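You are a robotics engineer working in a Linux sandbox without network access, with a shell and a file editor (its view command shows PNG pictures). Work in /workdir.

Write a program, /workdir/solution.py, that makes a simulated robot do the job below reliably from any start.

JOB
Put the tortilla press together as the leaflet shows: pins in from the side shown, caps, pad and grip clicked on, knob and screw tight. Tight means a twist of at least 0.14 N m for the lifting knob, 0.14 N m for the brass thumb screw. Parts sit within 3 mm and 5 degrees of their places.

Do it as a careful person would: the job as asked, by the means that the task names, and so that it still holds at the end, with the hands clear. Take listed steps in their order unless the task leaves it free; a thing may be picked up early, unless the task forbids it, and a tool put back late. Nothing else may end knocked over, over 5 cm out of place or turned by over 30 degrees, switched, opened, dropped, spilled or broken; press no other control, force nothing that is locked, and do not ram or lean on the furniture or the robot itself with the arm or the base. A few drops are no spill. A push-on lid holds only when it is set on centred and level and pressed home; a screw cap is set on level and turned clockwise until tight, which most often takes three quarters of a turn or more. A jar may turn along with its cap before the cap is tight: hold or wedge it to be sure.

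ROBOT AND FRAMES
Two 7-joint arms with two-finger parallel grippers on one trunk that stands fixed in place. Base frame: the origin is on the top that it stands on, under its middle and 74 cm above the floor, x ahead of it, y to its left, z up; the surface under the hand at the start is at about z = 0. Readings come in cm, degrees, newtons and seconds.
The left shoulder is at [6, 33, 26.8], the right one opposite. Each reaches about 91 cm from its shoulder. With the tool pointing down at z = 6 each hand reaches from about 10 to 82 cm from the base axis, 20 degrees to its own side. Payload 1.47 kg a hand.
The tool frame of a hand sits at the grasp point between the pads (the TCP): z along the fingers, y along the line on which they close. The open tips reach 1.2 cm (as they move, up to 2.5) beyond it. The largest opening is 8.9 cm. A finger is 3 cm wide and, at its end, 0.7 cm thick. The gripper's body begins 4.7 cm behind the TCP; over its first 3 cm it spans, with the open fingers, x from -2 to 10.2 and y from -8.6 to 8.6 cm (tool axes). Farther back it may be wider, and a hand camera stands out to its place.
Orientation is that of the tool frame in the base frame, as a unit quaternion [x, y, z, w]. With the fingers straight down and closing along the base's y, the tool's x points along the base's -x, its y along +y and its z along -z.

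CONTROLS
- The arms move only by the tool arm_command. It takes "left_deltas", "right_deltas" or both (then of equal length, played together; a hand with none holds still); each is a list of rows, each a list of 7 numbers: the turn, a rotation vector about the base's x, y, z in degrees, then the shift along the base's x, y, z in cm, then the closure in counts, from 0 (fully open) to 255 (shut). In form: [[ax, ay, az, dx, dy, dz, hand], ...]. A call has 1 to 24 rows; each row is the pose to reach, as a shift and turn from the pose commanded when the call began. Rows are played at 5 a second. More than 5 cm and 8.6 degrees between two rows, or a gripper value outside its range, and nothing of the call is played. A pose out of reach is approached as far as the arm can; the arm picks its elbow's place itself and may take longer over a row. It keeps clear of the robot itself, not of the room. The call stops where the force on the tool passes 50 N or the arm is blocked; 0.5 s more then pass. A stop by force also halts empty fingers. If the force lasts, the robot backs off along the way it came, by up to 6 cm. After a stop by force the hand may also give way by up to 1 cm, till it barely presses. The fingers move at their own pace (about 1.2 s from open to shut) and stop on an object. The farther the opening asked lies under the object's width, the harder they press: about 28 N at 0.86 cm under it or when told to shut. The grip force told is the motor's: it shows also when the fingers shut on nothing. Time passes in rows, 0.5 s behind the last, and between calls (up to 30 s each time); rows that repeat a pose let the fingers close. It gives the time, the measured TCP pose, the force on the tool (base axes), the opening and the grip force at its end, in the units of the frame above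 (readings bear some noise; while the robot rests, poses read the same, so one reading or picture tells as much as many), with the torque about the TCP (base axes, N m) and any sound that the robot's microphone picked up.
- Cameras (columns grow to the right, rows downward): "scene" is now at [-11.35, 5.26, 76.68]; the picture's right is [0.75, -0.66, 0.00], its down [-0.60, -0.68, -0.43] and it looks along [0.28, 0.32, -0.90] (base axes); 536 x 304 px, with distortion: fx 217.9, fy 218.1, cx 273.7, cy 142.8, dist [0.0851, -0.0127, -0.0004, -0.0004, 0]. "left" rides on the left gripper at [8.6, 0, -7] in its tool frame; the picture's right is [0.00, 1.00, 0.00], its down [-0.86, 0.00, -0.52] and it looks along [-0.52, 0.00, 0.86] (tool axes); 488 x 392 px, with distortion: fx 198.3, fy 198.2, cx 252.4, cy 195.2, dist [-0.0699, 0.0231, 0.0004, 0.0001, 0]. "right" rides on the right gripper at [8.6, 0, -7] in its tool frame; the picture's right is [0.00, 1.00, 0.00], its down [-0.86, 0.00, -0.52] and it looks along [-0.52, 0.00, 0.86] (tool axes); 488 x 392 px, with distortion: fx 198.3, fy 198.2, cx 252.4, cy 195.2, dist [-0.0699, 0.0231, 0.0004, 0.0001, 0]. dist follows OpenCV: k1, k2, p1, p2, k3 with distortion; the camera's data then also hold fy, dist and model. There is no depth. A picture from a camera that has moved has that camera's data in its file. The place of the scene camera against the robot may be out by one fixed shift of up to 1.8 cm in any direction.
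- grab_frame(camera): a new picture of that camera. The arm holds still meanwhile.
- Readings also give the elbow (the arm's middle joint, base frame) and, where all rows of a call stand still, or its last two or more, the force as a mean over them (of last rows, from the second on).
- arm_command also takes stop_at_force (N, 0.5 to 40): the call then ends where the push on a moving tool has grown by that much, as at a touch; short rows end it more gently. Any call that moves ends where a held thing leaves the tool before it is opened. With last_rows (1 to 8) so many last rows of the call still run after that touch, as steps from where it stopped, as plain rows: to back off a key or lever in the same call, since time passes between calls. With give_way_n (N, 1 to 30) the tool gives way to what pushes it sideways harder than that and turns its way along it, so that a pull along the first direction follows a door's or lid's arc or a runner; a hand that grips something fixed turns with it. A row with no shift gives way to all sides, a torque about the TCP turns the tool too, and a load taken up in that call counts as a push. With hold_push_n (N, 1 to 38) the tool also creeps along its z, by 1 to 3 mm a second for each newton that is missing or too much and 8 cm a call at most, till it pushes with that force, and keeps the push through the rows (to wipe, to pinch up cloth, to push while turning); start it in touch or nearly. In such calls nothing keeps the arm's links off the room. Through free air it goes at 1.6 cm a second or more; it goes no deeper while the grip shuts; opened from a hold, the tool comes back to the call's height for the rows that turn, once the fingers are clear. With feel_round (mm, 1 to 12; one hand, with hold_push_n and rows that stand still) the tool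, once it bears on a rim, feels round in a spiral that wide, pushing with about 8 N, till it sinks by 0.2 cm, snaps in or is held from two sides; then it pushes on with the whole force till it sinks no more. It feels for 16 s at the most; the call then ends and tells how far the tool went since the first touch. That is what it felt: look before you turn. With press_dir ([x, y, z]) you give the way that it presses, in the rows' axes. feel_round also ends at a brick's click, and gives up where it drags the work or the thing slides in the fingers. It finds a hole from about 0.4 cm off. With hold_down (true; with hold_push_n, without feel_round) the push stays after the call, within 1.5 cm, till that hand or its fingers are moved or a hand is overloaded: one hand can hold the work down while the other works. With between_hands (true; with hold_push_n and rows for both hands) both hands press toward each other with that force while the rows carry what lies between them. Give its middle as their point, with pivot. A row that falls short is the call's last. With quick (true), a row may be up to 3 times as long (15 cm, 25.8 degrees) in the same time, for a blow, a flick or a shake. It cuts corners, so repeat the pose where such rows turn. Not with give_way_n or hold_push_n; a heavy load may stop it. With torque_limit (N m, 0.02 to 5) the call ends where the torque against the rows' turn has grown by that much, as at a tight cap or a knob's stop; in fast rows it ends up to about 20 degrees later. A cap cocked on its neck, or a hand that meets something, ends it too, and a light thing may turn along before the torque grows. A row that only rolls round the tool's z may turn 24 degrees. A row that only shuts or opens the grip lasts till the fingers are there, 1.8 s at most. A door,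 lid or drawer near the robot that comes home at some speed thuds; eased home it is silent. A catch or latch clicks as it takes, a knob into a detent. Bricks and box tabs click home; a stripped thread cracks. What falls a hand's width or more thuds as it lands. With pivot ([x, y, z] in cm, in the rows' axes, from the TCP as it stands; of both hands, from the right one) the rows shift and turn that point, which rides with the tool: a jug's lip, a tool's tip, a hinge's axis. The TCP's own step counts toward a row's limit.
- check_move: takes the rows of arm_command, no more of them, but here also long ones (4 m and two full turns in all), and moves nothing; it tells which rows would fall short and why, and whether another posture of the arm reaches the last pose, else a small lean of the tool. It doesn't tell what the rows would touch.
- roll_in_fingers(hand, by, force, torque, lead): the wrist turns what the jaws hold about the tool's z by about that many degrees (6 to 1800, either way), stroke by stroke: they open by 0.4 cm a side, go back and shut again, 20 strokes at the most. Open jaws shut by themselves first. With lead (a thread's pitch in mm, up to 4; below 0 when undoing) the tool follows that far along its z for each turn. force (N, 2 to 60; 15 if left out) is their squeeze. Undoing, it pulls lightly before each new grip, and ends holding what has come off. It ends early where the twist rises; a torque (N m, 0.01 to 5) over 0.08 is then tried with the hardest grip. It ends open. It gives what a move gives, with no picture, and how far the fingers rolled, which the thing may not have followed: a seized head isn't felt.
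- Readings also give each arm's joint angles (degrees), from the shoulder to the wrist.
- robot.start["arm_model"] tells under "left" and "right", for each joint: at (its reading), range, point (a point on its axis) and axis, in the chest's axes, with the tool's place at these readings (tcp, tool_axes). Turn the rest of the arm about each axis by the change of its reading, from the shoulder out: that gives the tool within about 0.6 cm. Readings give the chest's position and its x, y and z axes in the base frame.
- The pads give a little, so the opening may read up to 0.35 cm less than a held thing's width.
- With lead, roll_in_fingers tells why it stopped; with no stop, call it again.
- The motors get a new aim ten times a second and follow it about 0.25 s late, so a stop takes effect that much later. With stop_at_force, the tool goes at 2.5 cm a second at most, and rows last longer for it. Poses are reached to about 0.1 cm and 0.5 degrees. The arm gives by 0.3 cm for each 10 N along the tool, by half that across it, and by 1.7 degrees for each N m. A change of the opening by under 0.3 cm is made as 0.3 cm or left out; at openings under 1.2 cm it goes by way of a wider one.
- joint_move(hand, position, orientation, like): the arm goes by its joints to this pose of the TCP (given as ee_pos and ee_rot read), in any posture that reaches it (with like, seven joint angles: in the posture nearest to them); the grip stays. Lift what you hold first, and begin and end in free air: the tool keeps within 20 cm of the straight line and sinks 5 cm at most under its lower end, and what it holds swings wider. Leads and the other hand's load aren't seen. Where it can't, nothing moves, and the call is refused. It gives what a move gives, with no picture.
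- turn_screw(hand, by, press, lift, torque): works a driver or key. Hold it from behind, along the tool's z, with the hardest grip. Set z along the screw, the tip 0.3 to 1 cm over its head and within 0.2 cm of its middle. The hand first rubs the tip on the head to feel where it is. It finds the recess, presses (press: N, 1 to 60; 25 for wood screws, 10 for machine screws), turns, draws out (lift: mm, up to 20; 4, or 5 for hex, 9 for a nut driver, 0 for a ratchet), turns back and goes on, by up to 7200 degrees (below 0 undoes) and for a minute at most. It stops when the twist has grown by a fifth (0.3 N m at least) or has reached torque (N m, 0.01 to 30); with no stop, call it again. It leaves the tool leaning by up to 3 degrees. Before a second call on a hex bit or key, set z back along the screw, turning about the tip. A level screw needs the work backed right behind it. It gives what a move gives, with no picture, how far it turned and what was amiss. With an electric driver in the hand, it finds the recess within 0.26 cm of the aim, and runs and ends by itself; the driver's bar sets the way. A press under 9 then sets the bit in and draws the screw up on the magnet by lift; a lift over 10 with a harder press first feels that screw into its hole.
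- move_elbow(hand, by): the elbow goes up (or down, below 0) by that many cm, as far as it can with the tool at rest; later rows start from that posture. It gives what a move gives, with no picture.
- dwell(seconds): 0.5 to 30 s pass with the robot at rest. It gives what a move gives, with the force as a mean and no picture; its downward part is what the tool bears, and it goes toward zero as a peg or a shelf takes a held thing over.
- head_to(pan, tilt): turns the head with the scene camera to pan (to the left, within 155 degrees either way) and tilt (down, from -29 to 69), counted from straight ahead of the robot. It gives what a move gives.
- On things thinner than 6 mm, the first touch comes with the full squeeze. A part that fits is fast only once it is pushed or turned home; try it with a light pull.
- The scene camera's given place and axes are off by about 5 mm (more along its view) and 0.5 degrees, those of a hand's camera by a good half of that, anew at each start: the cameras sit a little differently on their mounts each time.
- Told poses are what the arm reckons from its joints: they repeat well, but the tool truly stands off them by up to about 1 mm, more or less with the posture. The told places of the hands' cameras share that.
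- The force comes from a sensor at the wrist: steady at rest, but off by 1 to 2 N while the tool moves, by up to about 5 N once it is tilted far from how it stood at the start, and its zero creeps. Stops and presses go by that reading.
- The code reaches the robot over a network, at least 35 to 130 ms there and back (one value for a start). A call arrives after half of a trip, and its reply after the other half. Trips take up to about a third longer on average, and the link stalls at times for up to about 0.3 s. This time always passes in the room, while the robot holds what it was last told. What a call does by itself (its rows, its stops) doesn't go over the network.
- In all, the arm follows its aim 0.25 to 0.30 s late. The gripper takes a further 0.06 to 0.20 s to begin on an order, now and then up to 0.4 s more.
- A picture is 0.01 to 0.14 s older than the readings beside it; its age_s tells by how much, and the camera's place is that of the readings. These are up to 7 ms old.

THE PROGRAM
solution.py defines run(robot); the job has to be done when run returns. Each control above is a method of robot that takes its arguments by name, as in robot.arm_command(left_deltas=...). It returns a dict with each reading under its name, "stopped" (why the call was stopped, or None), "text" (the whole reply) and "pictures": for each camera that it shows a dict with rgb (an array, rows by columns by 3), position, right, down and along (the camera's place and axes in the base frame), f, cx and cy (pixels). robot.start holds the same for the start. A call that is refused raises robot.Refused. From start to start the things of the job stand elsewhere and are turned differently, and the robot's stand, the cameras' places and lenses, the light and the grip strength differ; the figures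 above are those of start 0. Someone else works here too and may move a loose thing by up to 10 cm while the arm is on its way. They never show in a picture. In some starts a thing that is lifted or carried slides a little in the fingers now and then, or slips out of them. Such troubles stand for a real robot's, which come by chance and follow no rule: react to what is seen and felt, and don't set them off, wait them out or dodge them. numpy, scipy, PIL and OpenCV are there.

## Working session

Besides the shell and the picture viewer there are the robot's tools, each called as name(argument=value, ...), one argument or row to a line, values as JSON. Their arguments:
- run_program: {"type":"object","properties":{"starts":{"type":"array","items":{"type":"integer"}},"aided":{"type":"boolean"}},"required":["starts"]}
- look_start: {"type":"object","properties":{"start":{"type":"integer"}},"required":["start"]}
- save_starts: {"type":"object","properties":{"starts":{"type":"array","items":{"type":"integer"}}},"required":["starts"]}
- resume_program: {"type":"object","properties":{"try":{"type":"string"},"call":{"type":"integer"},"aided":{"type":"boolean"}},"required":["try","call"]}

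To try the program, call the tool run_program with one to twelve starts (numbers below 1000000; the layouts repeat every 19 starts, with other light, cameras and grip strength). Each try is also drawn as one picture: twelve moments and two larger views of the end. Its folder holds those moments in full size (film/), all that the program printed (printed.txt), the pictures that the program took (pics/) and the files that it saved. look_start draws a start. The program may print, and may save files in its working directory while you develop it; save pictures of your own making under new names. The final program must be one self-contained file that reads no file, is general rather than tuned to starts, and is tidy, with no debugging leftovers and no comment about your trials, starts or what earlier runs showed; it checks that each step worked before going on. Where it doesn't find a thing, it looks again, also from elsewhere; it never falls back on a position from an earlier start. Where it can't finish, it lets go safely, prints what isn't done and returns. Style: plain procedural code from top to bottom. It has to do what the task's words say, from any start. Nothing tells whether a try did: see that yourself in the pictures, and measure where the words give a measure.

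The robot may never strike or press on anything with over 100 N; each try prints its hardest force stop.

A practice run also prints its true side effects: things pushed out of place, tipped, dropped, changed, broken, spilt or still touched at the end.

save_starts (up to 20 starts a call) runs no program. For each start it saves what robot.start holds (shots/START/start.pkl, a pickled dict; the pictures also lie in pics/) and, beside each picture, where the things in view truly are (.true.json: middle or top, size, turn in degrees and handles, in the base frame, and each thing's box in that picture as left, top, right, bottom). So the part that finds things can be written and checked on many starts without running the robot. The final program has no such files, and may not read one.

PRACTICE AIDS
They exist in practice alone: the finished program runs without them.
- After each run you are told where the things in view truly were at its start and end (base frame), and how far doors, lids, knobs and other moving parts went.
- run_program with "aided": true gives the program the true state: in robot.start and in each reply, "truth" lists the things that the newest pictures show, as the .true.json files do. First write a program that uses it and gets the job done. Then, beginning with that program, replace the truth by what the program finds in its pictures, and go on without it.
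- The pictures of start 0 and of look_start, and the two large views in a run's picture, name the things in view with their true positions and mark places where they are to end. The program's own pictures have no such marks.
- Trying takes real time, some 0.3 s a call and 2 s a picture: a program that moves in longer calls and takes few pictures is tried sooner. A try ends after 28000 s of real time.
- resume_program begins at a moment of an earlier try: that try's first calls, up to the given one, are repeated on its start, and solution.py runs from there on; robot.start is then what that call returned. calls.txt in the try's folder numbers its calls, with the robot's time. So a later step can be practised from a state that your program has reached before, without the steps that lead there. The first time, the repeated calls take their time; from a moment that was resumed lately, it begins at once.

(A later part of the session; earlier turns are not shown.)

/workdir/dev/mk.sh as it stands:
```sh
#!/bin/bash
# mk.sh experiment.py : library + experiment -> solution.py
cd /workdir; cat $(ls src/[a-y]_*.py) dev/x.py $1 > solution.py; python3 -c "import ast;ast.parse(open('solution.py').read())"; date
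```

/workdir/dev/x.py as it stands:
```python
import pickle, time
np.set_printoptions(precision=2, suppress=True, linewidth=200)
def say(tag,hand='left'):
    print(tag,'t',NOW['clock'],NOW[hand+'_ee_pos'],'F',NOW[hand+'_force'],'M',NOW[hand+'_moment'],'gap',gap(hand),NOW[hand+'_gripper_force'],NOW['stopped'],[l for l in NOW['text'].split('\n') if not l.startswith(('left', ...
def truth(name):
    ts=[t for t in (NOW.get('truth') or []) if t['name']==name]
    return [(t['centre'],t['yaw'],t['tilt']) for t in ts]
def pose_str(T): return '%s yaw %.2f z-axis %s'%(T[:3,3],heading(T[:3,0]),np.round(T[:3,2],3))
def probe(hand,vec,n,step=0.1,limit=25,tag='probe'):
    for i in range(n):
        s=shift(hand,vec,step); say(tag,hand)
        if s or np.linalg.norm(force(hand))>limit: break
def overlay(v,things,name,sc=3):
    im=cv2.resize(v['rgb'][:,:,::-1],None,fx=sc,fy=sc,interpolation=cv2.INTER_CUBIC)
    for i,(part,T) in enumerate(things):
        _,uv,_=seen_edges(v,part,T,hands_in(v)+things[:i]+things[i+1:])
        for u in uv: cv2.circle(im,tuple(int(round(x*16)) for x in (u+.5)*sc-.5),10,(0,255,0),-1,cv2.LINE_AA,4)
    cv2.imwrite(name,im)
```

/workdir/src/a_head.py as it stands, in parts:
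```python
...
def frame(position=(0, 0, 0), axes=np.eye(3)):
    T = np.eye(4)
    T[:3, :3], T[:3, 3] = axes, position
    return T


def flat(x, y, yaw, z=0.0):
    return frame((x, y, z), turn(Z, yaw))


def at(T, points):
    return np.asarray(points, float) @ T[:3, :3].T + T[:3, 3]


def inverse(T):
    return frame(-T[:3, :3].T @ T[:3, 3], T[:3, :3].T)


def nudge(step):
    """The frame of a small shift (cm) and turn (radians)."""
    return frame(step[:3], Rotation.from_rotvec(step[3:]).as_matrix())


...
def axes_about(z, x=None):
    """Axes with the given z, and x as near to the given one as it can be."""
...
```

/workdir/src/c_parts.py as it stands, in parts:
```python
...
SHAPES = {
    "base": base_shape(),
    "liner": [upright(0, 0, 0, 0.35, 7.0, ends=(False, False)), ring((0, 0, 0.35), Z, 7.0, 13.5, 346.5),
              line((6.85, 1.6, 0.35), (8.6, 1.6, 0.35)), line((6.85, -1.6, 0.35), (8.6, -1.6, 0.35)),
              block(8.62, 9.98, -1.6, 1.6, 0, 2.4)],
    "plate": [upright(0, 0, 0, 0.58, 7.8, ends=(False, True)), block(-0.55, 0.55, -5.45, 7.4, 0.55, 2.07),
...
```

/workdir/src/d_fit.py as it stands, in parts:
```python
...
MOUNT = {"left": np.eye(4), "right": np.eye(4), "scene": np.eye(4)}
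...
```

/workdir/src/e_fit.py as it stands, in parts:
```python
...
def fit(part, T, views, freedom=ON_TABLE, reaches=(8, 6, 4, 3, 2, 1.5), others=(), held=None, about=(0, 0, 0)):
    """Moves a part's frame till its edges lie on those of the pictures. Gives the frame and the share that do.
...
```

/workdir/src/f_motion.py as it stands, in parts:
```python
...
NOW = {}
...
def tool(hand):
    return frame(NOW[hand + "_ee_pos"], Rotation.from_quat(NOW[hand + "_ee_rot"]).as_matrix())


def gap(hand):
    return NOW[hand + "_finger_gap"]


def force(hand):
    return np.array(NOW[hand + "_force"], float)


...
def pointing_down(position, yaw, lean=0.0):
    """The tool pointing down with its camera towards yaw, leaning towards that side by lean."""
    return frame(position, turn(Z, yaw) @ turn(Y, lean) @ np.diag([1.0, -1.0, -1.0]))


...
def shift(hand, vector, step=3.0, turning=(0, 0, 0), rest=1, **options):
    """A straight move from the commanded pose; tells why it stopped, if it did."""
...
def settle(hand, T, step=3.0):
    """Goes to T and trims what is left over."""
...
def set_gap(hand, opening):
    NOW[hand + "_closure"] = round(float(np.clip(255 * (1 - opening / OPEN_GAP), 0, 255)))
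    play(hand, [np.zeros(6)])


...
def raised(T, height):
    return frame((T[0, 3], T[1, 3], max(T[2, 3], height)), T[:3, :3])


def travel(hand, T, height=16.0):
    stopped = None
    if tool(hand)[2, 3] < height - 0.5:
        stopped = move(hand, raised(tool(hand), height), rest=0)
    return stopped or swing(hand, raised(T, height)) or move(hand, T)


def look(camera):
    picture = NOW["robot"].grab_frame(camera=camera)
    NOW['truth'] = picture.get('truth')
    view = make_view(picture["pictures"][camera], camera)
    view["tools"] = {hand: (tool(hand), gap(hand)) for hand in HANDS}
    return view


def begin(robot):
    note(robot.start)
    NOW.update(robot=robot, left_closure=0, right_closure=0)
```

```bash
cd /workdir; cat src/d_fit.py src/e_fit.py src/f_motion.py; cat dev/e3.py
```

```text
# ---------------------------------------------------------------- cameras

MOUNT = {"left": np.eye(4), "right": np.eye(4), "scene": np.eye(4)}


def make_view(picture, camera, tool=None, gap=0.0):
    told = np.column_stack([picture["right"], picture["down"], picture["along"]])
    return {"camera": camera, "told": frame(picture["position"], Rotation.from_matrix(told).as_matrix()),
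            "rgb": picture["rgb"], "soft": cv2.GaussianBlur(picture["rgb"].astype(np.float32), (0, 0), 0.7),
            "focal": np.array([picture["f"], picture.get("fy", picture["f"])]),
            "centre": np.array([picture["cx"], picture["cy"]]),
            "dist": np.array(picture.get("dist", np.zeros(5)), float), "tool": tool, "gap": gap}


def eye_of(view):
    return view["told"] @ MOUNT[view["camera"]]


def pixels(view, local):
    """Where points that are given in the camera's axes show in its picture."""
    k1, k2, p1, p2, k3 = view["dist"]
    depth = np.maximum(local[..., 2], 0.05)
    x, y = np.clip(local[..., 0] / depth, -2, 2), np.clip(local[..., 1] / depth, -2, 2)
    r = x * x + y * y
    radial = 1 + r * (k1 + r * (k2 + r * k3))
    bent = np.stack([x * radial + 2 * p1 * x * y + p2 * (r + 2 * x * x),
                     y * radial + 2 * p2 * x * y + p1 * (r + 2 * y * y)], axis=-1)
    return view["centre"] + view["focal"] * bent


def project(view, points):
    return pixels(view, at(inverse(eye_of(view)), points))


def sample(image, uv):
    uv = np.asarray(uv, np.float32)
    rows = uv.reshape(-1, uv.shape[-2], 2)
    values = cv2.remap(image, rows, None, cv2.INTER_LINEAR, borderMode=cv2.BORDER_REPLICATE)
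    return values.reshape(uv.shape[:-1] + image.shape[2:])


def in_picture(view, uv, margin=3):
    height, width = view["rgb"].shape[:2]
    return (uv[..., 0] > margin) & (uv[..., 0] < width - 1 - margin) & (uv[..., 1] > margin) & (uv[..., 1] < height - 1 - margin)


def edge_offsets(view, uv, normals, reach):
    """Offset along each normal to the likeliest colour edge within reach (pixels), and that edge's strength."""
    steps = np.arange(-reach - 1.5, reach + 1.51, 0.5)
    across = uv[:, None] + steps[:, None] * normals[:, None]
    along = (normals[:, ::-1] * [1, -1])[:, None]
    profile = sum(sample(view["soft"], across + k * along) for k in (-1.0, 0.0, 1.0)) / 3
    level = (profile[:, 2:] + profile[:, :-2]).mean(axis=2) / 2
    slope = np.linalg.norm(profile[:, 2:] - profile[:, :-2], axis=2) / np.sqrt(level + 25) * 10
    before, middle, after = slope[:, :-2], slope[:, 1:-1], slope[:, 2:]
    where = steps[2:-2] + 0.25 * (after - before) / np.maximum(2 * middle - before - after, 1e-6)
    worth = np.minimum(middle, 30) * np.exp(-1.5 * (where / (reach + 0.5)) ** 2) * ((middle >= before) & (middle > after))
    rows, best = np.arange(len(uv)), worth.argmax(axis=1)
    found = worth[rows, best] > 0
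    return np.where(found, where[rows, best], 0.0), np.where(found, middle[rows, best], 0.0)


# ---------------------------------------------------------------- fitting shapes to pictures

ON_TABLE = np.array([1.0, 1.0, 0.03, 0.003, 0.003, 0.2])
ANY_WAY = np.array([1.0, 1.0, 1.0, 0.2, 0.2, 0.2])


def hands_in(view):
    return [(finger_shapes(opening), T) for T, opening in view["tools"].values()]


def seen_edges(view, part, T, others=()):
    """The edge points of a part at T that a view shows: in the part's axes, in pixels, and their normals there."""
    eye = eye_of(view)
    local = inverse(eye) @ T
    origin = at(inverse(T), eye[:3, 3])
    points, along = edges_from(part, origin)
    keep = in_picture(view, pixels(view, at(local, points))) & (at(local, points)[:, 2] > 2)
    points, along = points[keep], along[keep]
    for other, place in [(part, T)] + list(others):
        keep = ~hidden_by(other, at(inverse(place), eye[:3, 3]), at(inverse(place) @ T, points))
        points, along = points[keep], along[keep]
    uv = pixels(view, at(local, points))
    direction = pixels(view, at(local, points + 0.01 * along)) - uv
    return points, uv, unit(direction)[:, ::-1] * [1, -1]


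def slopes(view, local, points, uv, normals):
    """How the points move along their normals for each small shift and turn of their frame."""
    moved = [pixels(view, at(local @ nudge(step), points)) for step in np.eye(6) * 1e-4]
    return np.column_stack([np.sum((m - uv) * normals, axis=1) for m in moved]) / 1e-4


def edge_weights(offsets, strengths, reach):
    return np.clip((strengths - 2.5) / 10, 0, 1) / (1 + (offsets / (0.3 * reach)) ** 2)


def fit(part, T, views, freedom=ON_TABLE, reaches=(8, 6, 4, 3, 2, 1.5), others=(), held=None, about=(0, 0, 0)):
    """Moves a part's frame till its edges lie on those of the pictures. Gives the frame and the share that do.

    With held, the frame is given in the tool of that hand. The freedom counts about the point named."""
    pivot, total, agreeing = frame(about), np.zeros(6), 0.0
    for reach in reaches:
        H, g, good = np.diag(1 / freedom ** 2), -total / freedom ** 2, []
        for view in views:
            place = T if held is None else view["tools"][held][0] @ T
            points, uv, normals = seen_edges(view, part, place, list(others) + hands_in(view))
            if len(points) < 6:
                continue
            offsets, strengths = edge_offsets(view, uv, normals, reach)
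            J = slopes(view, inverse(eye_of(view)) @ place @ pivot, points - pivot[:3, 3], uv, normals)
            weights = edge_weights(offsets, strengths, reach) * 0.5
            H, g = H + J.T @ (J * weights[:, None]), g + J.T @ (weights * offsets)
            good.append((abs(offsets) < 1.1) & (strengths > 4))
        if not good:
            return T, 0.0
        step = np.linalg.solve(H, g)
        T, total, agreeing = T @ pivot @ nudge(step) @ inverse(pivot), total + step, float(np.concatenate(good).mean())
    return T, agreeing


# ---------------------------------------------------------------- arms

HANDS = ("left", "right")
OTHER = {"left": "right", "right": "left"}
SHOULDER = {"left": np.array([6.0, 33.0, 26.8]), "right": np.array([6.0, -33.0, 26.8])}
LINKS = np.array([[0, 0, 0], [0, 0, 0], [0, 0, 29.3], [5.25, 0, 0], [-7.75, 0, 34.25], [0, 0, 0], [-7.6, 0, 9.7]])
JOINT_LOW = np.array([-175, -116, -175, -3, -175, -95, -175.0])
JOINT_HIGH = np.array([175, 118, 175, 181, 175, 178, 175.0])
OPEN_GAP = 8.9
NOW = {}


class Trouble(Exception):
    """A step did not go as it should."""


def chain(hand, joints):
    """The tool's frame, and the place and axis of each joint."""
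    side = -1.0 if hand == "left" else 1.0
    R, p, places, axes = np.eye(3), SHOULDER[hand], [], []
    for i, a in enumerate(np.radians(joints)):
        p = p + R @ LINKS[i]
        c, s = np.cos(a), np.sin(a)
        places.append(p)
        axes.append(R[:, 1] if i % 2 else R[:, 2] * side)
        R = R @ ([[c, 0, s], [0, 1, 0], [-s, 0, c]] if i % 2 else [[c, -s * side, 0], [s * side, c, 0], [0, 0, 1]])
    return frame(p + R[:, 2] * 15.0, R * [-1, -1, 1]), np.array(places), np.array(axes)


def posture(hand, T, margin=4.0):
    """Joint angles that put the tool at T with the elbow up, or None."""
    side = -1.0 if hand == "left" else 1.0
    wrist = T[:3, 3] - T[:3, 2] * 24.7 - SHOULDER[hand]
    if np.linalg.norm(wrist) > 72.0:
        return None
    q = np.array([heading(wrist) * side, -10, 0, 120, 0, 70, 0.0])
    rest = chain(hand, q)[0][:3, :3].T @ T[:3, :3]
    q[6] = side * np.degrees(np.arctan2(rest[1, 0] - rest[0, 1], rest[0, 0] + rest[1, 1]))
    for count in range(40):
        reached, places, axes = chain(hand, q)
        error = np.r_[T[:3, 3] - reached[:3, 3], np.radians(rotation_between(reached, T)) * 20]
        if np.linalg.norm(error) < 0.02 and count > 5:
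            return q
        J = np.r_[np.cross(axes, reached[:3, 3] - places).T, axes.T * 20]
        solver = J.T @ np.linalg.inv(J @ J.T + np.eye(6) * 0.3)
        step = np.degrees(solver @ error)
        if count < 20:
            step += (np.eye(7) - solver @ J) @ (q * [0, 0, -0.5, 0, -0.1, 0, 0])
        q = q + step * min(1.0, 20 / max(abs(step).max(), 1e-9))
        q[6] = wrap(q[6])
        q = np.clip(q, JOINT_LOW + margin, JOINT_HIGH - margin)
    return None


def note(reply):
    NOW.update({key: value for key, value in reply.items() if key != "pictures"})
    return reply


def tool(hand):
    return frame(NOW[hand + "_ee_pos"], Rotation.from_quat(NOW[hand + "_ee_rot"]).as_matrix())


def gap(hand):
    return NOW[hand + "_finger_gap"]


def force(hand):
    return np.array(NOW[hand + "_force"], float)


def tip_reach(opening):
    """How far the finger tips reach beyond the tool's origin."""
    return np.sqrt(5.5 ** 2 - (3.55 - (OPEN_GAP - opening) / 2) ** 2) - 3.0


def pointing_down(position, yaw, lean=0.0):
    """The tool pointing down with its camera towards yaw, leaning towards that side by lean."""
    return frame(position, turn(Z, yaw) @ turn(Y, lean) @ np.diag([1.0, -1.0, -1.0]))


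def play(hand, rows, **options):
    rows = [[float(v) for v in row] + [int(NOW[hand + "_closure"])] for row in rows]
    return note(NOW["robot"].arm_command(**{hand + "_deltas": rows}, **options))


def shift(hand, vector, step=3.0, turning=(0, 0, 0), rest=1, **options):
    """A straight move from the commanded pose; tells why it stopped, if it did."""
    whole = np.r_[turning, vector].astype(float)
    count = max(1, int(np.ceil(max(np.linalg.norm(whole[3:]) / step, np.linalg.norm(whole[:3]) / 7.0) - 1e-6)))
    while count > 0:
        n = min(count, 24 - rest)
        rows = [whole * (k + 1) / count for k in range(n)]
        stopped = play(hand, rows + rows[-1:] * (rest if n == count else 0), **options)["stopped"]
        if stopped:
            return stopped
        whole, count = whole - rows[-1], count - n
    return None


def move(hand, T, step=3.0, **options):
    here = tool(hand)
    return shift(hand, T[:3, 3] - here[:3, 3], step, rotation_between(here, T), **options)


def settle(hand, T, step=3.0):
    """Goes to T and trims what is left over."""
    for _ in range(3):
        stopped = move(hand, T, step)
        if stopped:
            return stopped
        if np.linalg.norm(T[:3, 3] - tool(hand)[:3, 3]) < 0.075 and np.linalg.norm(rotation_between(tool(hand), T)) < 0.35:
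            break
    return None


def set_gap(hand, opening):
    NOW[hand + "_closure"] = round(float(np.clip(255 * (1 - opening / OPEN_GAP), 0, 255)))
    play(hand, [np.zeros(6)])


def swing(hand, T):
    joints = posture(hand, T)
    if joints is None:
        raise Trouble("the %s hand can't reach %s" % (hand, np.round(T[:3, 3])))
    return note(NOW["robot"].joint_move(hand=hand, position=T[:3, 3].tolist(), like=joints.tolist(),
                                        orientation=Rotation.from_matrix(T[:3, :3]).as_quat().tolist()))["stopped"]


def raised(T, height):
    return frame((T[0, 3], T[1, 3], max(T[2, 3], height)), T[:3, :3])


def travel(hand, T, height=16.0):
    stopped = None
    if tool(hand)[2, 3] < height - 0.5:
        stopped = move(hand, raised(tool(hand), height), rest=0)
    return stopped or swing(hand, raised(T, height)) or move(hand, T)


def look(camera):
    picture = NOW["robot"].grab_frame(camera=camera)
    NOW['truth'] = picture.get('truth')
    view = make_view(picture["pictures"][camera], camera)
    view["tools"] = {hand: (tool(hand), gap(hand)) for hand in HANDS}
    return view


def begin(robot):
    note(robot.start)
    NOW.update(robot=robot, left_closure=0, right_closure=0)


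def run(robot):
    begin(robot); set_gap('left',3.6)
    MOUNT['left']=nudge(np.array([-0.15,0.0,0.15,*np.radians([-.17,-.05,-.14])]))
    B=flat(30.3,26.7,-84.6); D=flat(29.65,3.35,-93); P=B@flat(0,0,0,2.5)
    pin=D@frame((6.35,-6.42,2.1),axes_about(-X,Z))
    G=D@pointing_down((-2.75,-6.42,3.7),0)
    travel('left',raised(G,8)); v=look('left')
    p2,q=fit(SHAPES['pin'],pin,[v],np.array([.02,.5,.5,.05,.003,.001]),about=(0,0,4.5)); print(pose_str(inverse(D)@p2),q)
    settle('left',G); set_gap('left',0); say('pin grip')
    held=inverse(tool('left'))@pin; held[1,3]=0
    shift('left',(0,0,6)); say('lifted'); look('left'); print(truth('hinge pin'))
    goal=lambda x: B@frame((x,9.6,3.6),axes_about(-X,Z))@inverse(held)
    travel('left',goal(-3.5),12); v=look('left')
    h2,q=fit(SHAPES['pin'],held,[v],np.array([.03,.1,.3,.05,.005,.001]),held='left',about=(0,0,8.2)); print(pose_str(held),pose_str(h2),q); held=h2
    B,q=fit(SHAPES['base'],B,[v],others=[(SHAPES['plate'],P),(SHAPES['pin'],tool('left')@h2)]); print(pose_str(B),q)
    overlay(v,[(SHAPES['base'],B),(SHAPES['plate'],P),(SHAPES['pin'],tool('left')@h2)],'o1.png')
    settle('left',goal(-3.3)); look('left')
    for i in range(22):
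        shift('left',B[:3,0]*(.2 if i<4 else .4),.1); print(at(inverse(B)@tool('left')@held,(0,0,0)),B[:3,:3].T@force('left'),NOW['left_moment'],NOW['stopped'])
        if np.linalg.norm(force('left'))>10: break
    look('left'); set_gap('left',3.6); shift('left',(0,0,6)); look('left'); print(truth('hinge pin'))
    cap=D@frame((7.95,-6.42,1.6),axes_about(X,Z))
    G=D@pointing_down((7.95+1.8,-6.42,3.55),180)
    travel('left',raised(G,8),12); v=look('left')
    c2,q=fit(SHAPES['cap'],cap,[v],np.array([.02,.5,.5,.05,.003,.001]),about=(0,0,.9)); print(pose_str(inverse(D)@c2),q)
    settle('left',G); set_gap('left',0); say('cap grip')
    held=inverse(tool('left'))@cap; held[1,3]=0
    shift('left',(0,0,6)); say('lifted'); look('left'); print(truth('pin cap'))
    goal=lambda x: B@frame((x,9.6,3.6),axes_about(X,Z))@inverse(held)
    travel('left',goal(5.0),12); v=look('left')
    h2,q=fit(SHAPES['cap'],held,[v],np.array([.03,.1,.3,.01,.01,.001]),held='left',about=(0,0,.9)); print(pose_str(held),pose_str(h2),q)
    B,q=fit(SHAPES['base'],B,[v],others=[(SHAPES['plate'],P)]); print(pose_str(B),q)
    overlay(v,[(SHAPES['base'],B),(SHAPES['plate'],P),(SHAPES['cap'],tool('left')@h2)],'o2.png')
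    settle('left',goal(4.7))
    for i in range(9):
        shift('left',B[:3,0]*-.2,.1); print(at(inverse(B)@tool('left')@held,(0,0,0)),B[:3,:3].T@force('left'),NOW['left_moment'],NOW['stopped'],NOW['text'][-60:])
        if np.linalg.norm(force('left'))>12: break
    look('left'); print(truth('hinge pin'),truth('pin cap'))
```

```bash
cd /workdir; ls runs; ls runs/010_start1 runs/010_start1/pics; ls v | head -100; head -c 3000 all_true.txt
```

```text
002_start1
003_start1
004_start1
005_start1
006_start1
007_start1
008_start1
009_start1
010_start1
runs/010_start1:
calls.txt
film
film.png
o1.png
o2.png
pics
printed.txt
solution.py

runs/010_start1/pics:
075_left.json
075_left.png
081_left.json
081_left.png
088_left.json
088_left.png
092_left.json
092_left.png
095_left.json
095_left.png
122_left.json
122_left.png
126_left.json
126_left.png
131_left.json
131_left.png
135_left.json
135_left.png
139_left.json
139_left.png
154_left.json
154_left.png
a.png
b.png
c.png
l1.png
l2.png
l3.png
m0.png
m1.png
== 0 [44.14, 46.46, 25.74] [39.06, 2.94, 32.04] [48.5, 64.7] [0.0, 0.01, 26.79] [-11.35   5.26  76.68] 198.3 (392, 488, 3)
   press base [36.5, 37.1, 2.4] [15.6, 22.8, 4.8] -92.0 0 [0.0, 4.8]
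   press liner [38.5, 62.0, 1.2] [17.0, 14.0, 2.4] -91.0 0 [0.0, 2.4]
   top plate [8.0, 56.4, 1.6] [15.6, 18.6, 3.1] -99.0 1 [-0.2, 3.3]
   press lever [25.1, 22.0, 3.3] [3.6, 5.1, 20.8] -96.0 90 [0.8, 5.9]
   hinge pin [14.0, 13.7, 2.1] [1.6, 1.6, 9.1] 174.0 90 [1.1, 3.1]
   hinge pin [19.0, 13.2, 2.1] [1.6, 1.6, 9.1] 174.0 90 [1.1, 3.1]
   pin cap [13.4, 6.6, 1.6] [1.6, 1.6, 1.8] 174.0 90 [0.7, 2.5]
   pin cap [18.4, 6.1, 1.6] [1.6, 1.6, 1.8] 174.0 90 [0.7, 2.5]
   lever pad [51.8, 4.6, 0.7] [2.4, 2.4, 1.4] -106.0 0 [0.0, 1.4]
   lifting knob [46.7, 9.8, 1.5] [2.8, 2.8, 2.9] -9.0 180 [0.0, 2.9]
   brass thumb screw [23.5, 9.2, 2.1] [2.5, 2.5, 2.6] 122.0 0 [0.8, 3.4]
   lever grip [31.4, 14.6, 1.9] [2.2, 2.2, 7.8] -96.0 90 [0.6, 3.1]
   press leaflet [62.8, 40.2, 13.3] [42.0, 19.3, 26.5] -90.0 0 [0.0, 26.5]
   sausage slice [42.0, -2.7, 1.5] [3.0, 3.0, 1.6] -82.0 0 [0.7, 2.3]
   sausage slice [35.5, -2.7, 1.5] [3.0, 3.0, 1.6] -90.0 0 [0.7, 2.3]
   cheese cube [42.0, -8.7, 1.7] [2.0, 2.0, 2.0] -82.0 0 [0.7, 2.7]
== 1 [43.04, 39.9, 26.86] [46.14, 2.65, 33.65] [34.4, 60.8] [-0.0, 0.01, 26.79] [-9.71  4.31 77.18] 198.3 (392, 488, 3)
   press base [30.2, 26.7, 2.4] [15.6, 22.8, 4.8] -85.0 0 [0.0, 4.8]
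   press liner [40.3, 49.4, 1.2] [17.0, 14.0, 2.4] -92.0 0 [0.0, 2.4]
   top plate [19.4, 47.5, 1.6] [15.6, 18.6, 3.1] 9.0 1 [0.0, 3.3]
   press lever [28.8, 10.9, 3.3] [3.6, 5.1, 20.8] -93.0 90 [0.8, 5.9]
   hinge pin [18.1, 2.2, 2.1] [1.6, 1.6, 9.1] 177.0 90 [1.1, 3.1]
   hinge pin [23.1, 1.9, 2.1] [1.6, 1.6, 9.1] 177.0 90 [1.1, 3.1]
   pin cap [17.7, -4.9, 1.6] [1.6, 1.6, 1.8] 177.0 90 [0.7, 2.5]
   pin cap [22.7, -5.2, 1.6] [1.6, 1.6, 1.8] 177.0 90 [0.7, 2.5]
   lever pad [47.5, 19.0, 0.7] [2.4, 2.4, 1.4] -90.0 0 [0.0, 1.4]
   lifting knob [48.2, -0.8, 1.5] [2.8, 2.8, 2.9] 64.0 0 [0.0, 2.9]
   brass thumb screw [28.3, -4.5, 2.1] [2.5, 2.5, 2.6] 139.0 0 [0.8, 3.4]
   lever grip [35.3, 3.8, 1.9] [2.2, 2.2, 7.8] -93.0 90 [0.6, 3.1]
   press leaflet [62.8, 25.3, 13.3] [42.0, 19.3, 26.5] -91.0 0 [0.0, 26.5]
   rubber pad [23.8, 50.5, 0.1] [13.0, 13.0, 0.2] -85.0 0 [0.0, 0.2]
   sausage slice [42.0, -12.7, 1.5] [3.0, 3.0, 1.6] -82.0 0 [0.7, 2.3]
   parts board [29.6, 3.3, 2.6] [21.0, 28.0, 5.2] -93.0 0 [0.0, 5.2]
== 2 [38.95, 50.89, 28.26] [38.97, 3.71, 32.24] [26.6, 58.3] [0.02, 0.0, 26.79] [-8.86  3.57 77.52] 198.3 (392, 488, 3)
   press base [27.3, 28.8, 2.4] [15.6, 22.8, 4.8] 102.0 0 [0.0, 4.8]
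   press liner [39.7, 51.9, 1.2] [17.0, 14.0, 2.4] -97.0 0 [0.0, 2.4]
   top plate [15.4, 52.4, 1.6] [15.6, 18.6, 3.1] 141.0 0 [0.0, 3.1]
   press lever [36.3, 12.0, 3.3] [3.6, 5.1, 20.8] -89.0 90 [0.8, 5.9]
   hinge pin [26.2, 2.6, 2.1] [1.6, 1.6, 9.1] -179.0 90 [1.1, 3.1]
   hinge pin [31.2, 2.6, 2.1] [1.6, 1.6, 9.1] -179.0 90 [1.1, 3.1]
   pin cap [26.4, -4.5, 1.6] [1.
```

View /workdir/start0/pics/000_scene.png

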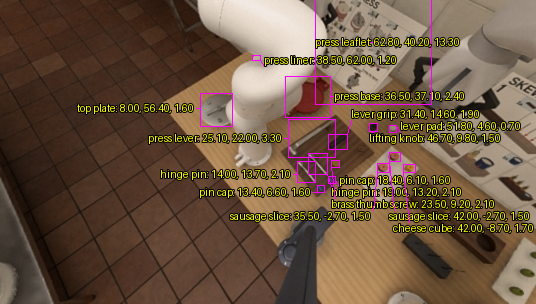

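```bash
cd /workdir; cat dev/mont.py; cat dev/dimfit.py; python3 dev/mont.py v/m0.png 2 2 all runs/010_start1/pics/075_left.png runs/010_start1/pics/131_left.png runs/010_start1/pics/126_left.png runs/010_start1/pics/154_left.png
```

```text
import sys,glob,cv2,numpy as np
# mont.py out cols scale crop(x0,y0,x1,y1|all) files...
out,cols,sc,crop=sys.argv[1],int(sys.argv[2]),float(sys.argv[3]),sys.argv[4]
ims=[]
for f in sys.argv[5:]:
    im=cv2.imread(f)
    if crop!='all':
        x0,y0,x1,y1=map(int,crop.split(',')); im=im[y0:y1,x0:x1]
    im=cv2.resize(im,None,fx=sc,fy=sc,interpolation=cv2.INTER_CUBIC if sc>1 else cv2.INTER_AREA)
    cv2.putText(im,f.split('/')[-1][:-4],(5,15),0,0.5,(0,255,255),1); ims.append(im)
H=max(i.shape[0] for i in ims);W=max(i.shape[1] for i in ims)
ims=[cv2.copyMakeBorder(i,0,H-i.shape[0],0,W-i.shape[1],0) for i in ims]
while len(ims)%cols: ims.append(ims[0]*0)
cv2.imwrite(out,np.vstack([np.hstack(ims[i:i+cols]) for i in range(0,len(ims),cols)]))
import json,glob,sys
for f in ('a_head','b_shapes','d_fit'): exec(open(f'/workdir/src/{f}.py').read())
np.set_printoptions(precision=3, suppress=True, linewidth=200)
def load(png):
    j=json.load(open(png[:-4]+'.json')); j['rgb']=cv2.imread(png)[:,:,::-1].copy()
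    v=make_view(j,png[:-4].split('_')[-1]); v['name']=png; return v
def free(uv): return (uv[:,1]<225)|((abs(uv[:,0]-252)<65)&(uv[:,1]<335))
def overlay(v,things,sc=4,pad=12,size=None):
    im=cv2.resize(v['rgb'][:,:,::-1],None,fx=sc,fy=sc,interpolation=cv2.INTER_CUBIC); U=[]
    im=(255*(im/255.)**0.75).astype(np.uint8)
    for part,T in things:
        eye=at(inverse(T),eye_of(v)[:3,3]); P,A=edges_from(part,eye); k=~hidden_by(part,eye,P)
        uv=project(v,at(T,P[k])); uv=uv[in_picture(v,uv)]; U.append(uv)
        for u in uv: cv2.circle(im,tuple(int(round(x*16)) for x in (u+.5)*sc-.5),12,(0,255,0),-1,cv2.LINE_AA,4)
    return im,np.vstack(U)
def crop(v,things,c,half,sc=4):
    im,_=overlay(v,things,sc); u=project(v,np.array(c,float))
    return cv2.getRectSubPix(im,(int(2*half[0]*sc),int(2*half[1]*sc)),tuple(map(float,u*sc)))
def grid(ims,cols,out):
    while len(ims)%cols: ims.append(ims[0]*0)
    cv2.imwrite(out,np.vstack([np.hstack(ims[i:i+cols]) for i in range(0,len(ims),cols)]))
def dimfit(build,par,sig,views,reaches=(5,4,3,2,1.5,1.5,1.2,1.2),mount=True,per_view=0.03,mask=free):
    """build(par)->list of (part,T). sig: prior sigma by name."""
    names=list(sig); x0=np.array([par[n] for n in names]); par=dict(par); nv=len(views); N=len(names)
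    cam=views[0]['camera']; pv=np.zeros((nv,3)); m=np.zeros(6); M0=MOUNT[cam].copy()
    for reach in reaches:
        base=build(par); alt=[build({**par,n:par[n]+1e-4}) for n in names]
        H=np.zeros((N+6+3*nv,)*2); g=np.zeros(len(H)); rs=[]
        for vi,v in enumerate(views):
            E=frame(pv[vi])@v['told']@M0@nudge(m); Ei=inverse(E)
            for ti,(part,T) in enumerate(base):
                eye=at(inverse(T),E[:3,3]); P,A=edges_from(part,eye); W=at(T,P); L=at(Ei,W); uv=pixels(v,L)
                k=~hidden_by(part,eye,P)&in_picture(v,uv)&mask(uv)&(L[:,2]>2)
                for tj,(p2,T2) in enumerate(base):
                    if tj!=ti: k&=~hidden_by(p2,at(inverse(T2),E[:3,3]),at(inverse(T2),W))
                if k.sum()<3: continue
                t=unit(pixels(v,at(Ei@T,P+0.01*A))-uv)[k]; n=t[:,::-1]*[1,-1]; uv=uv[k]
                off,st=edge_offsets(v,uv,n,reach); J=np.zeros((k.sum(),len(H)))
                for i,a in enumerate(alt):
                    p2,T2=a[ti]; P2,_=edges_from(p2,eye)
                    if len(P2)==len(P): J[:,i]=np.sum((pixels(v,at(Ei@T2,P2[k]))-uv)*n,1)/1e-4
                for i in range(6): J[:,N+i]=np.sum((pixels(v,at(inverse(nudge(np.eye(6)[i]*1e-4)),L[k]))-uv)*n,1)/1e-4
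                for i in range(3): J[:,N+6+3*vi+i]=np.sum((pixels(v,at(Ei,W[k]-np.eye(3)[i]*1e-4))-uv)*n,1)/1e-4
                w=np.clip((st-3)/12,0,1)/(1+(off/(0.3*reach))**2)*0.5
                H+=J.T@(J*w[:,None]); g+=J.T@(w*off); rs.append(abs(off[st>10]))
        s=np.r_[[sig[n] for n in names],np.array([.3,.3,.3,.006,.006,.006])*(1 if mount else 1e-4),[per_view]*(3*nv)]
        cur=np.r_[np.array([par[n] for n in names])-x0,m,pv.ravel()]
        Hs=H+np.diag(1/s**2); d=np.linalg.solve(Hs,g-cur/s**2)
        for i,n in enumerate(names): par[n]+=d[i]
        m+=d[N:N+6]; pv+=d[N+6:].reshape(-1,3)
    sd=np.sqrt(np.diag(np.linalg.inv(Hs)))
    MOUNT[cam]=M0@nudge(m)
    for v,p in zip(views,pv): v['told']=frame(p)@v['told']
    print('median res',np.median(np.concatenate(rs)),'mount',m[:3],np.degrees(m[3:]),'sd',sd[N:N+3],np.degrees(sd[N+3:N+6])); print('per view',abs(pv).max(0))
    print(' '.join(f'{n}={par[n]:.3f}({e:.3f})' for n,e in zip(names,sd)))
    return par
```

View /workdir/v/m0.png

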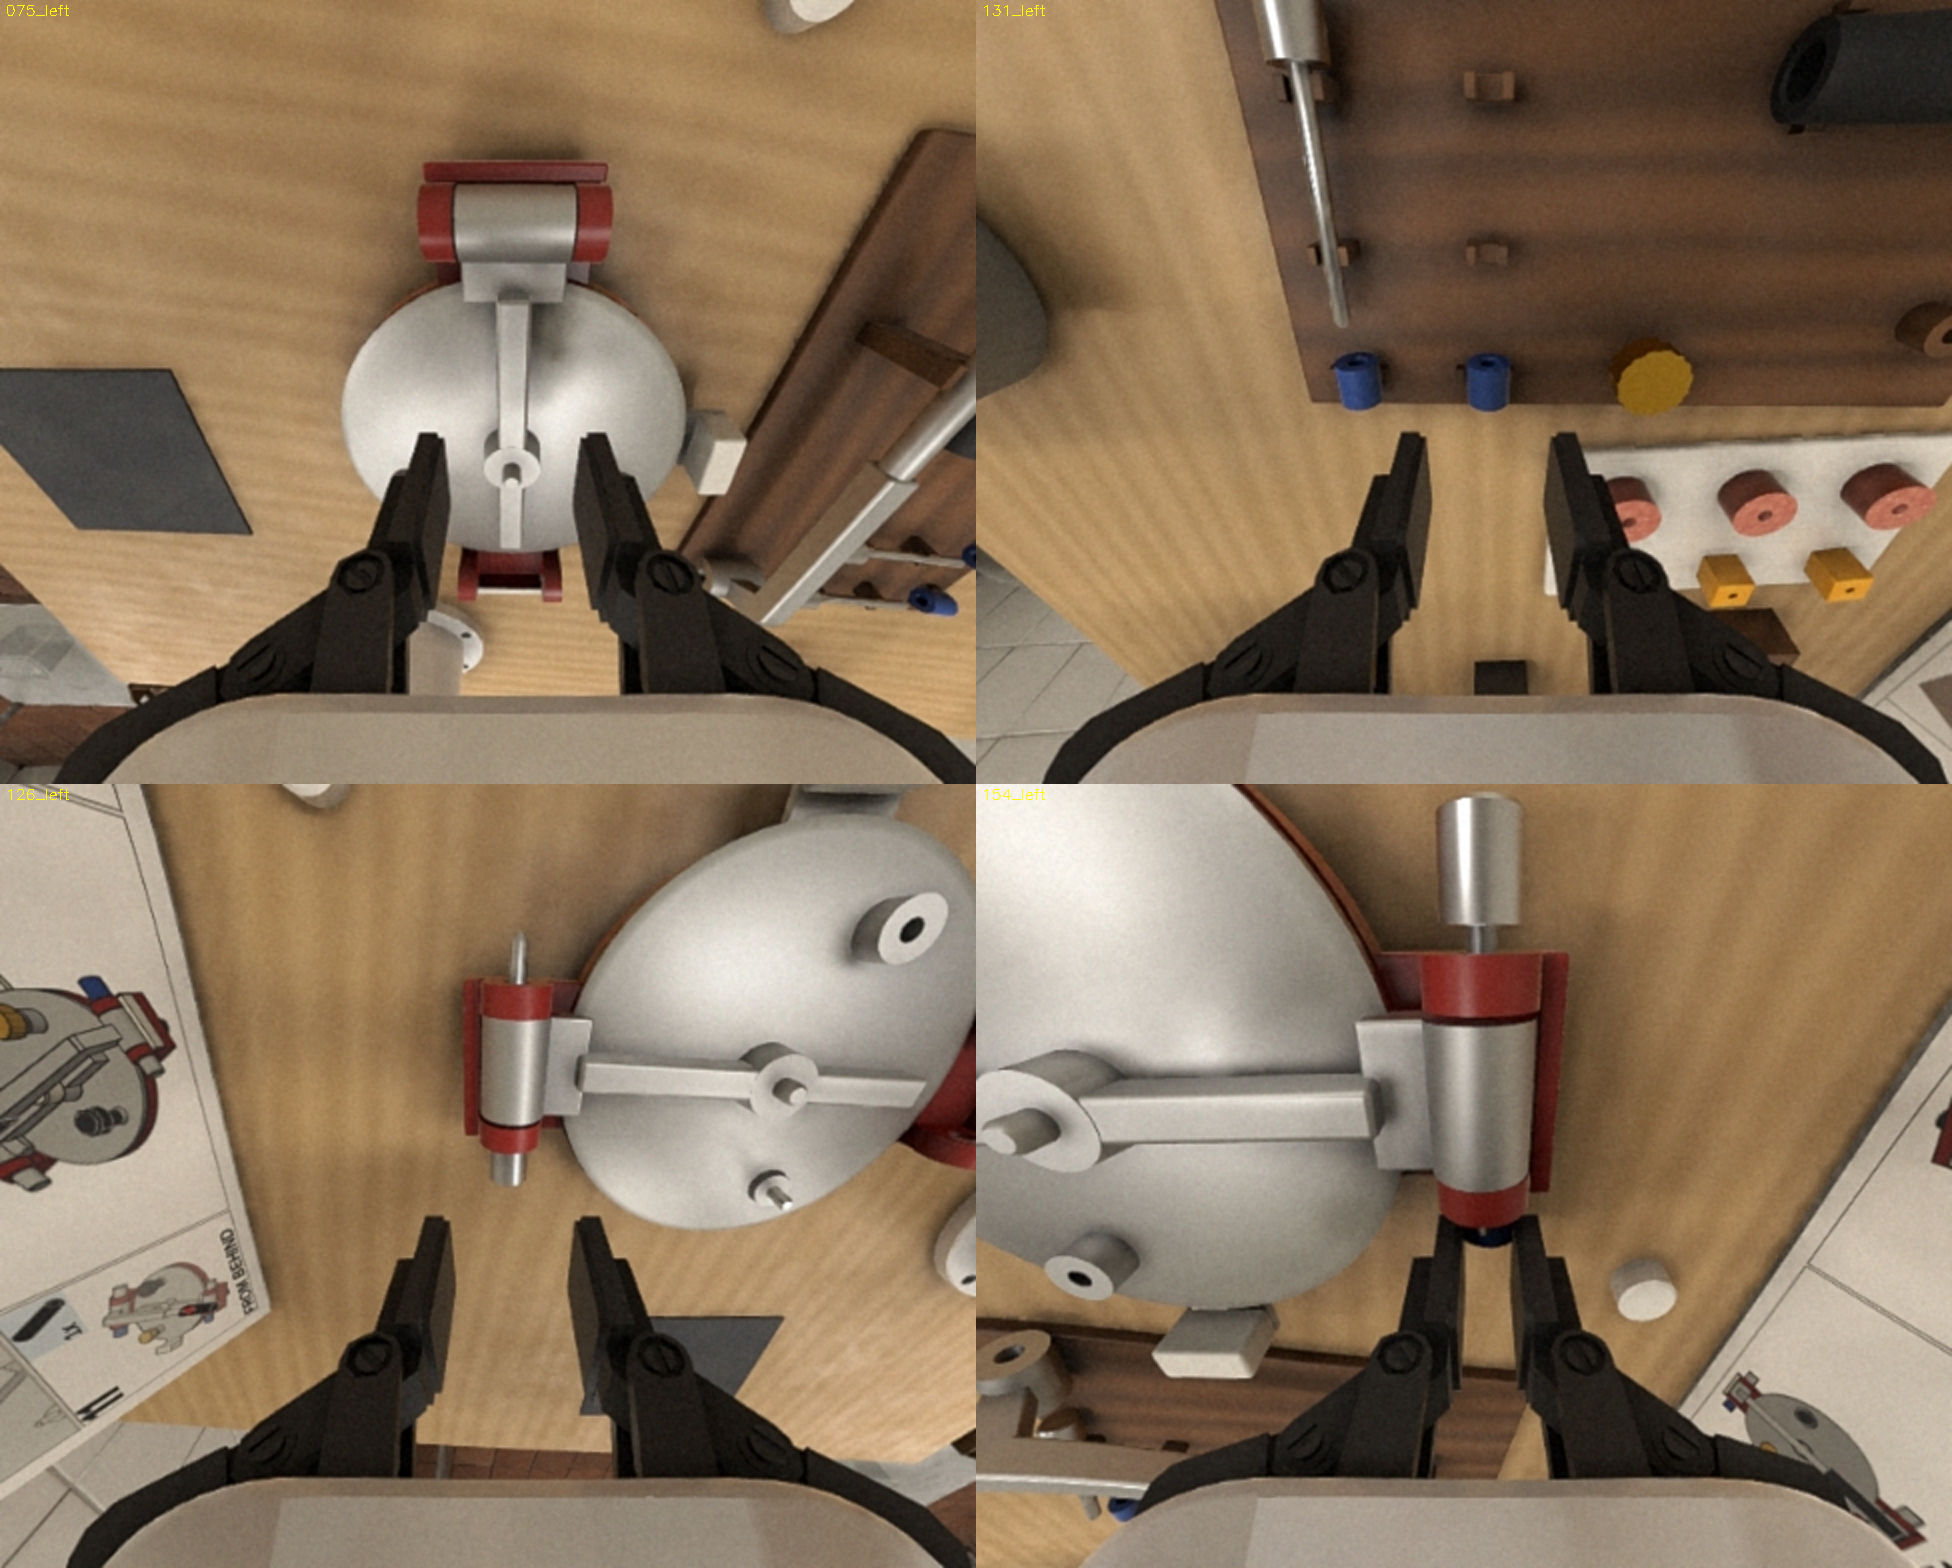

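```bash
cd /workdir; tail -22 runs/010_start1/printed.txt | cut -c1-330; tail -5 runs/010_start1/calls.txt; sed -n 100,128p runs/010_start1/calls.txt | cut -c1-150; grep -il "side effect" runs/*/printed.txt; python3 dev/mont.py v/a.png 1 8 200,150,400,230 runs/010_start1/pics/131_left.png
```

```text
[([17.9, -4.7, 1.6], 176.0, 90), ([22.8, -4.7, 7.0], -121.0, 74)]
[1.78 0.   1.94] yaw -46.46 z-axis [-1. -0. -0.] [1.82 0.12 1.94] yaw -37.80 z-axis [-1. -0. -0.] 0.47540983606557374
[30.36 26.6  -0.02] yaw -84.08 z-axis [0. 0. 1.] 0.6858407079646017
[4.57 9.6  3.57] [-0.04 -0.4  -0.1 ] [0.01, -0.07, 0.0] None .0, 1.0, 0.0], [0.0, 0.0, 1.0]]
head pan, tilt: [34.4, 60.8]
[4.31 9.6  3.58] [ 0.28 -0.23 -0.4 ] [0.05, -0.03, 0.0] None .0, 1.0, 0.0], [0.0, 0.0, 1.0]]
head pan, tilt: [34.4, 60.8]
[4.11 9.6  3.56] [-0.22 -0.18 -0.7 ] [-0.03, -0.05, 0.0] None .0, 1.0, 0.0], [0.0, 0.0, 1.0]]
head pan, tilt: [34.4, 60.8]
[3.88 9.61 3.5 ] [-0.16 -0.59 -0.3 ] [0.0, -0.1, -0.01] None .0, 1.0, 0.0], [0.0, 0.0, 1.0]]
head pan, tilt: [34.4, 60.8]
[3.79 9.62 3.53] [ 0.06 -0.41 -0.6 ] [0.02, -0.04, 0.0] None .0, 1.0, 0.0], [0.0, 0.0, 1.0]]
head pan, tilt: [34.4, 60.8]
[3.59 9.65 3.48] [ 1.98  0.7  -1.3 ] [-0.07, -0.08, -0.02] None .0, 1.0, 0.0], [0.0, 0.0, 1.0]]
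head pan, tilt: [34.4, 60.8]
[3.58 9.65 3.49] [ 6.41  0.75 -3.5 ] [-0.16, -0.07, 0.0] None .0, 1.0, 0.0], [0.0, 0.0, 1.0]]
head pan, tilt: [34.4, 60.8]
[3.32 9.71 3.51] [ 6.03  1.9  -4.3 ] [-0.19, -0.12, -0.03] None  1.0, 0.0], [0.0001, 0.0, 1.0]]
head pan, tilt: [34.4, 60.8]
[3.18 9.7  3.52] [ 7.23  1.87 -2.8 ] [-0.18, -0.12, -0.04] None .0, 1.0, 0.0], [0.0, 0.0, 1.0]]
head pan, tilt: [34.4, 60.8]
[([18.2, 2.1, 2.3], -151.0, 81), ([39.7, 28.6, 3.6], -169.0, 89)] [([17.9, -4.7, 1.6], 176.0, 90), ([40.4, 24.0, 2.7], -110.0, 74)]
123 170.9 s arm_command
124 172.1 s arm_command
125 173.3 s arm_command
126 174.5 s arm_command
127 174.6 s grab_frame
100 143.5 s arm_command
101 144.8 s arm_command
102 144.8 s grab_frame
103 145.6 s arm_command
104 151.1 s joint_move
105 152.3 s arm_command
106 152.3 s grab_frame
107 153.6 s arm_command
108 155.0 s arm_command
109 156.2 s arm_command
110 156.3 s grab_frame
111 157.1 s arm_command
112 158.8 s joint_move
113 160.3 s arm_command
114 160.3 s grab_frame
115 161.6 s arm_command
116 162.6 s arm_command
117 163.6 s arm_command
118 164.8 s arm_command
119 166.0 s arm_command
120 167.2 s arm_command
121 168.5 s arm_command
122 169.7 s arm_command
123 170.9 s arm_command
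124 172.1 s arm_command
125 173.3 s arm_command
126 174.5 s arm_command
127 174.6 s grab_frame
```

View /workdir/v/a.png

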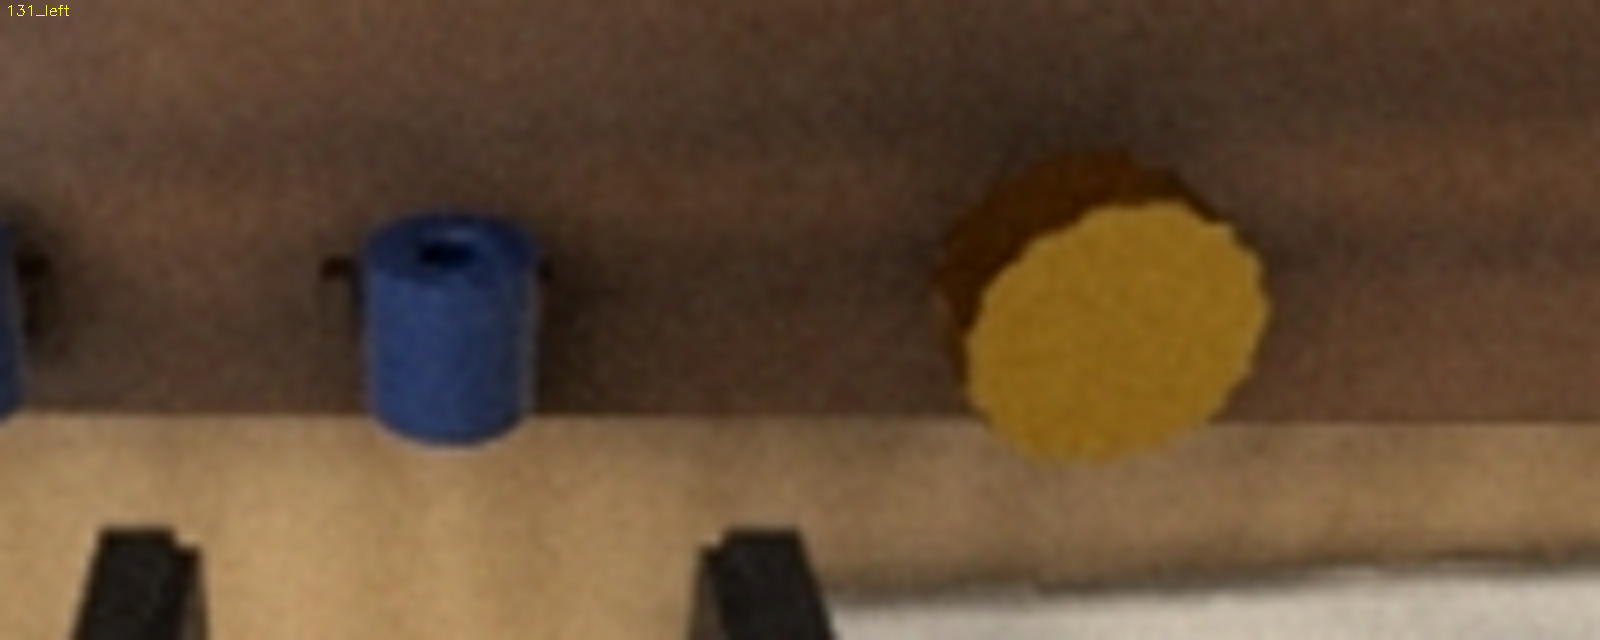

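```bash
cd /workdir; cat > dev/e4.py <<'EOF'
def run(robot):
    begin(robot); set_gap('left',3.0)
    MOUNT['left']=nudge(np.array([-0.15,0.0,0.15,*np.radians([-.17,-.05,-.14])]))
    B=flat(30.33,26.65,-84.4); D=flat(29.65,3.35,-93); P=B@flat(0,0,0,2.5)
    cap=D@frame((7.95,-6.42,1.6),axes_about(X,Z))
    G=D@pointing_down((7.95+1.28+1.5,-6.42,3.55),180)
    travel('left',raised(G,6.5),12); v=look('left'); print(truth('pin cap'))
    c2,q=fit(SHAPES['cap'],cap,[v],np.array([.02,.5,.5,.05,.003,.001]),about=(0,0,.9)); print(pose_str(inverse(D)@c2),q)
    overlay(v,[(SHAPES['cap'],c2)],'o0.png')
    c=at(inverse(D),c2[:3,3]); cap=D@frame((c[0],c[1],1.6),axes_about(X,Z))
    G=D@pointing_down((c[0]+1.28+1.5,c[1],3.55),180)
    settle('left',G); look('left'); set_gap('left',0); say('cap grip'); look('left')
    if gap('left')>1.9: set_gap('left',3); return
    held=inverse(tool('left'))@cap; held[1,3]=0
    shift('left',(0,0,1),.3); say('lifted');shift('left',(0,0,5)); say('lifted'); look('left'); print(truth('pin cap'))
    goal=lambda x: B@frame((x,9.6,3.6),axes_about(X,Z))@inverse(held)
    travel('left',goal(5.0),12); v=look('left')
    h2,q=fit(SHAPES['cap'],held,[v],np.array([.2,.03,.3,.01,.05,.001]),held='left',about=(0,0,1.5)); print(pose_str(held),pose_str(h2),q)
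    pin=B@frame((4.3,9.6,3.6),axes_about(-X,Z))
    B2,q=fit(SHAPES['base'],B,[v],np.array([.3,.3,.03,.003,.003,.005]),others=[(SHAPES['plate'],P),(SHAPES['pin'],pin)],about=(0,9.6,3.6)); print(pose_str(B2),q); B=B2
    overlay(v,[(SHAPES['base'],B),(SHAPES['plate'],P),(SHAPES['cap'],tool('left')@h2),(SHAPES['pin'],B@frame((4.3,9.6,3.6),axes_about(-X,Z)))],'o2.png')
    settle('left',goal(4.6)); look('left')
    for i in range(12):
        shift('left',B[:3,0]*-.15,.1); print(at(inverse(B)@tool('left')@held,(0,0,0)),B[:3,:3].T@force('left'),NOW['left_moment'],NOW['stopped'],[l for l in NOW['text'].split('\n') if not l.startswith(('left','right','chest','head','clock'))])
        v=look('left'); p2,q=fit(SHAPES['pin'],pin,[v],np.array([.02,.02,.5,.003,.003,.001]),others=[(SHAPES['base'],B)],reaches=(10,6,4,2)); pin=p2
        print('   pin',at(inverse(B),p2[:3,3]),truth('hinge pin'),truth('pin cap'))
        if np.linalg.norm(force('left'))>14: break
EOF
dev/mk.sh dev/e4.py
```

```text
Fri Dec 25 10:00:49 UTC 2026
```

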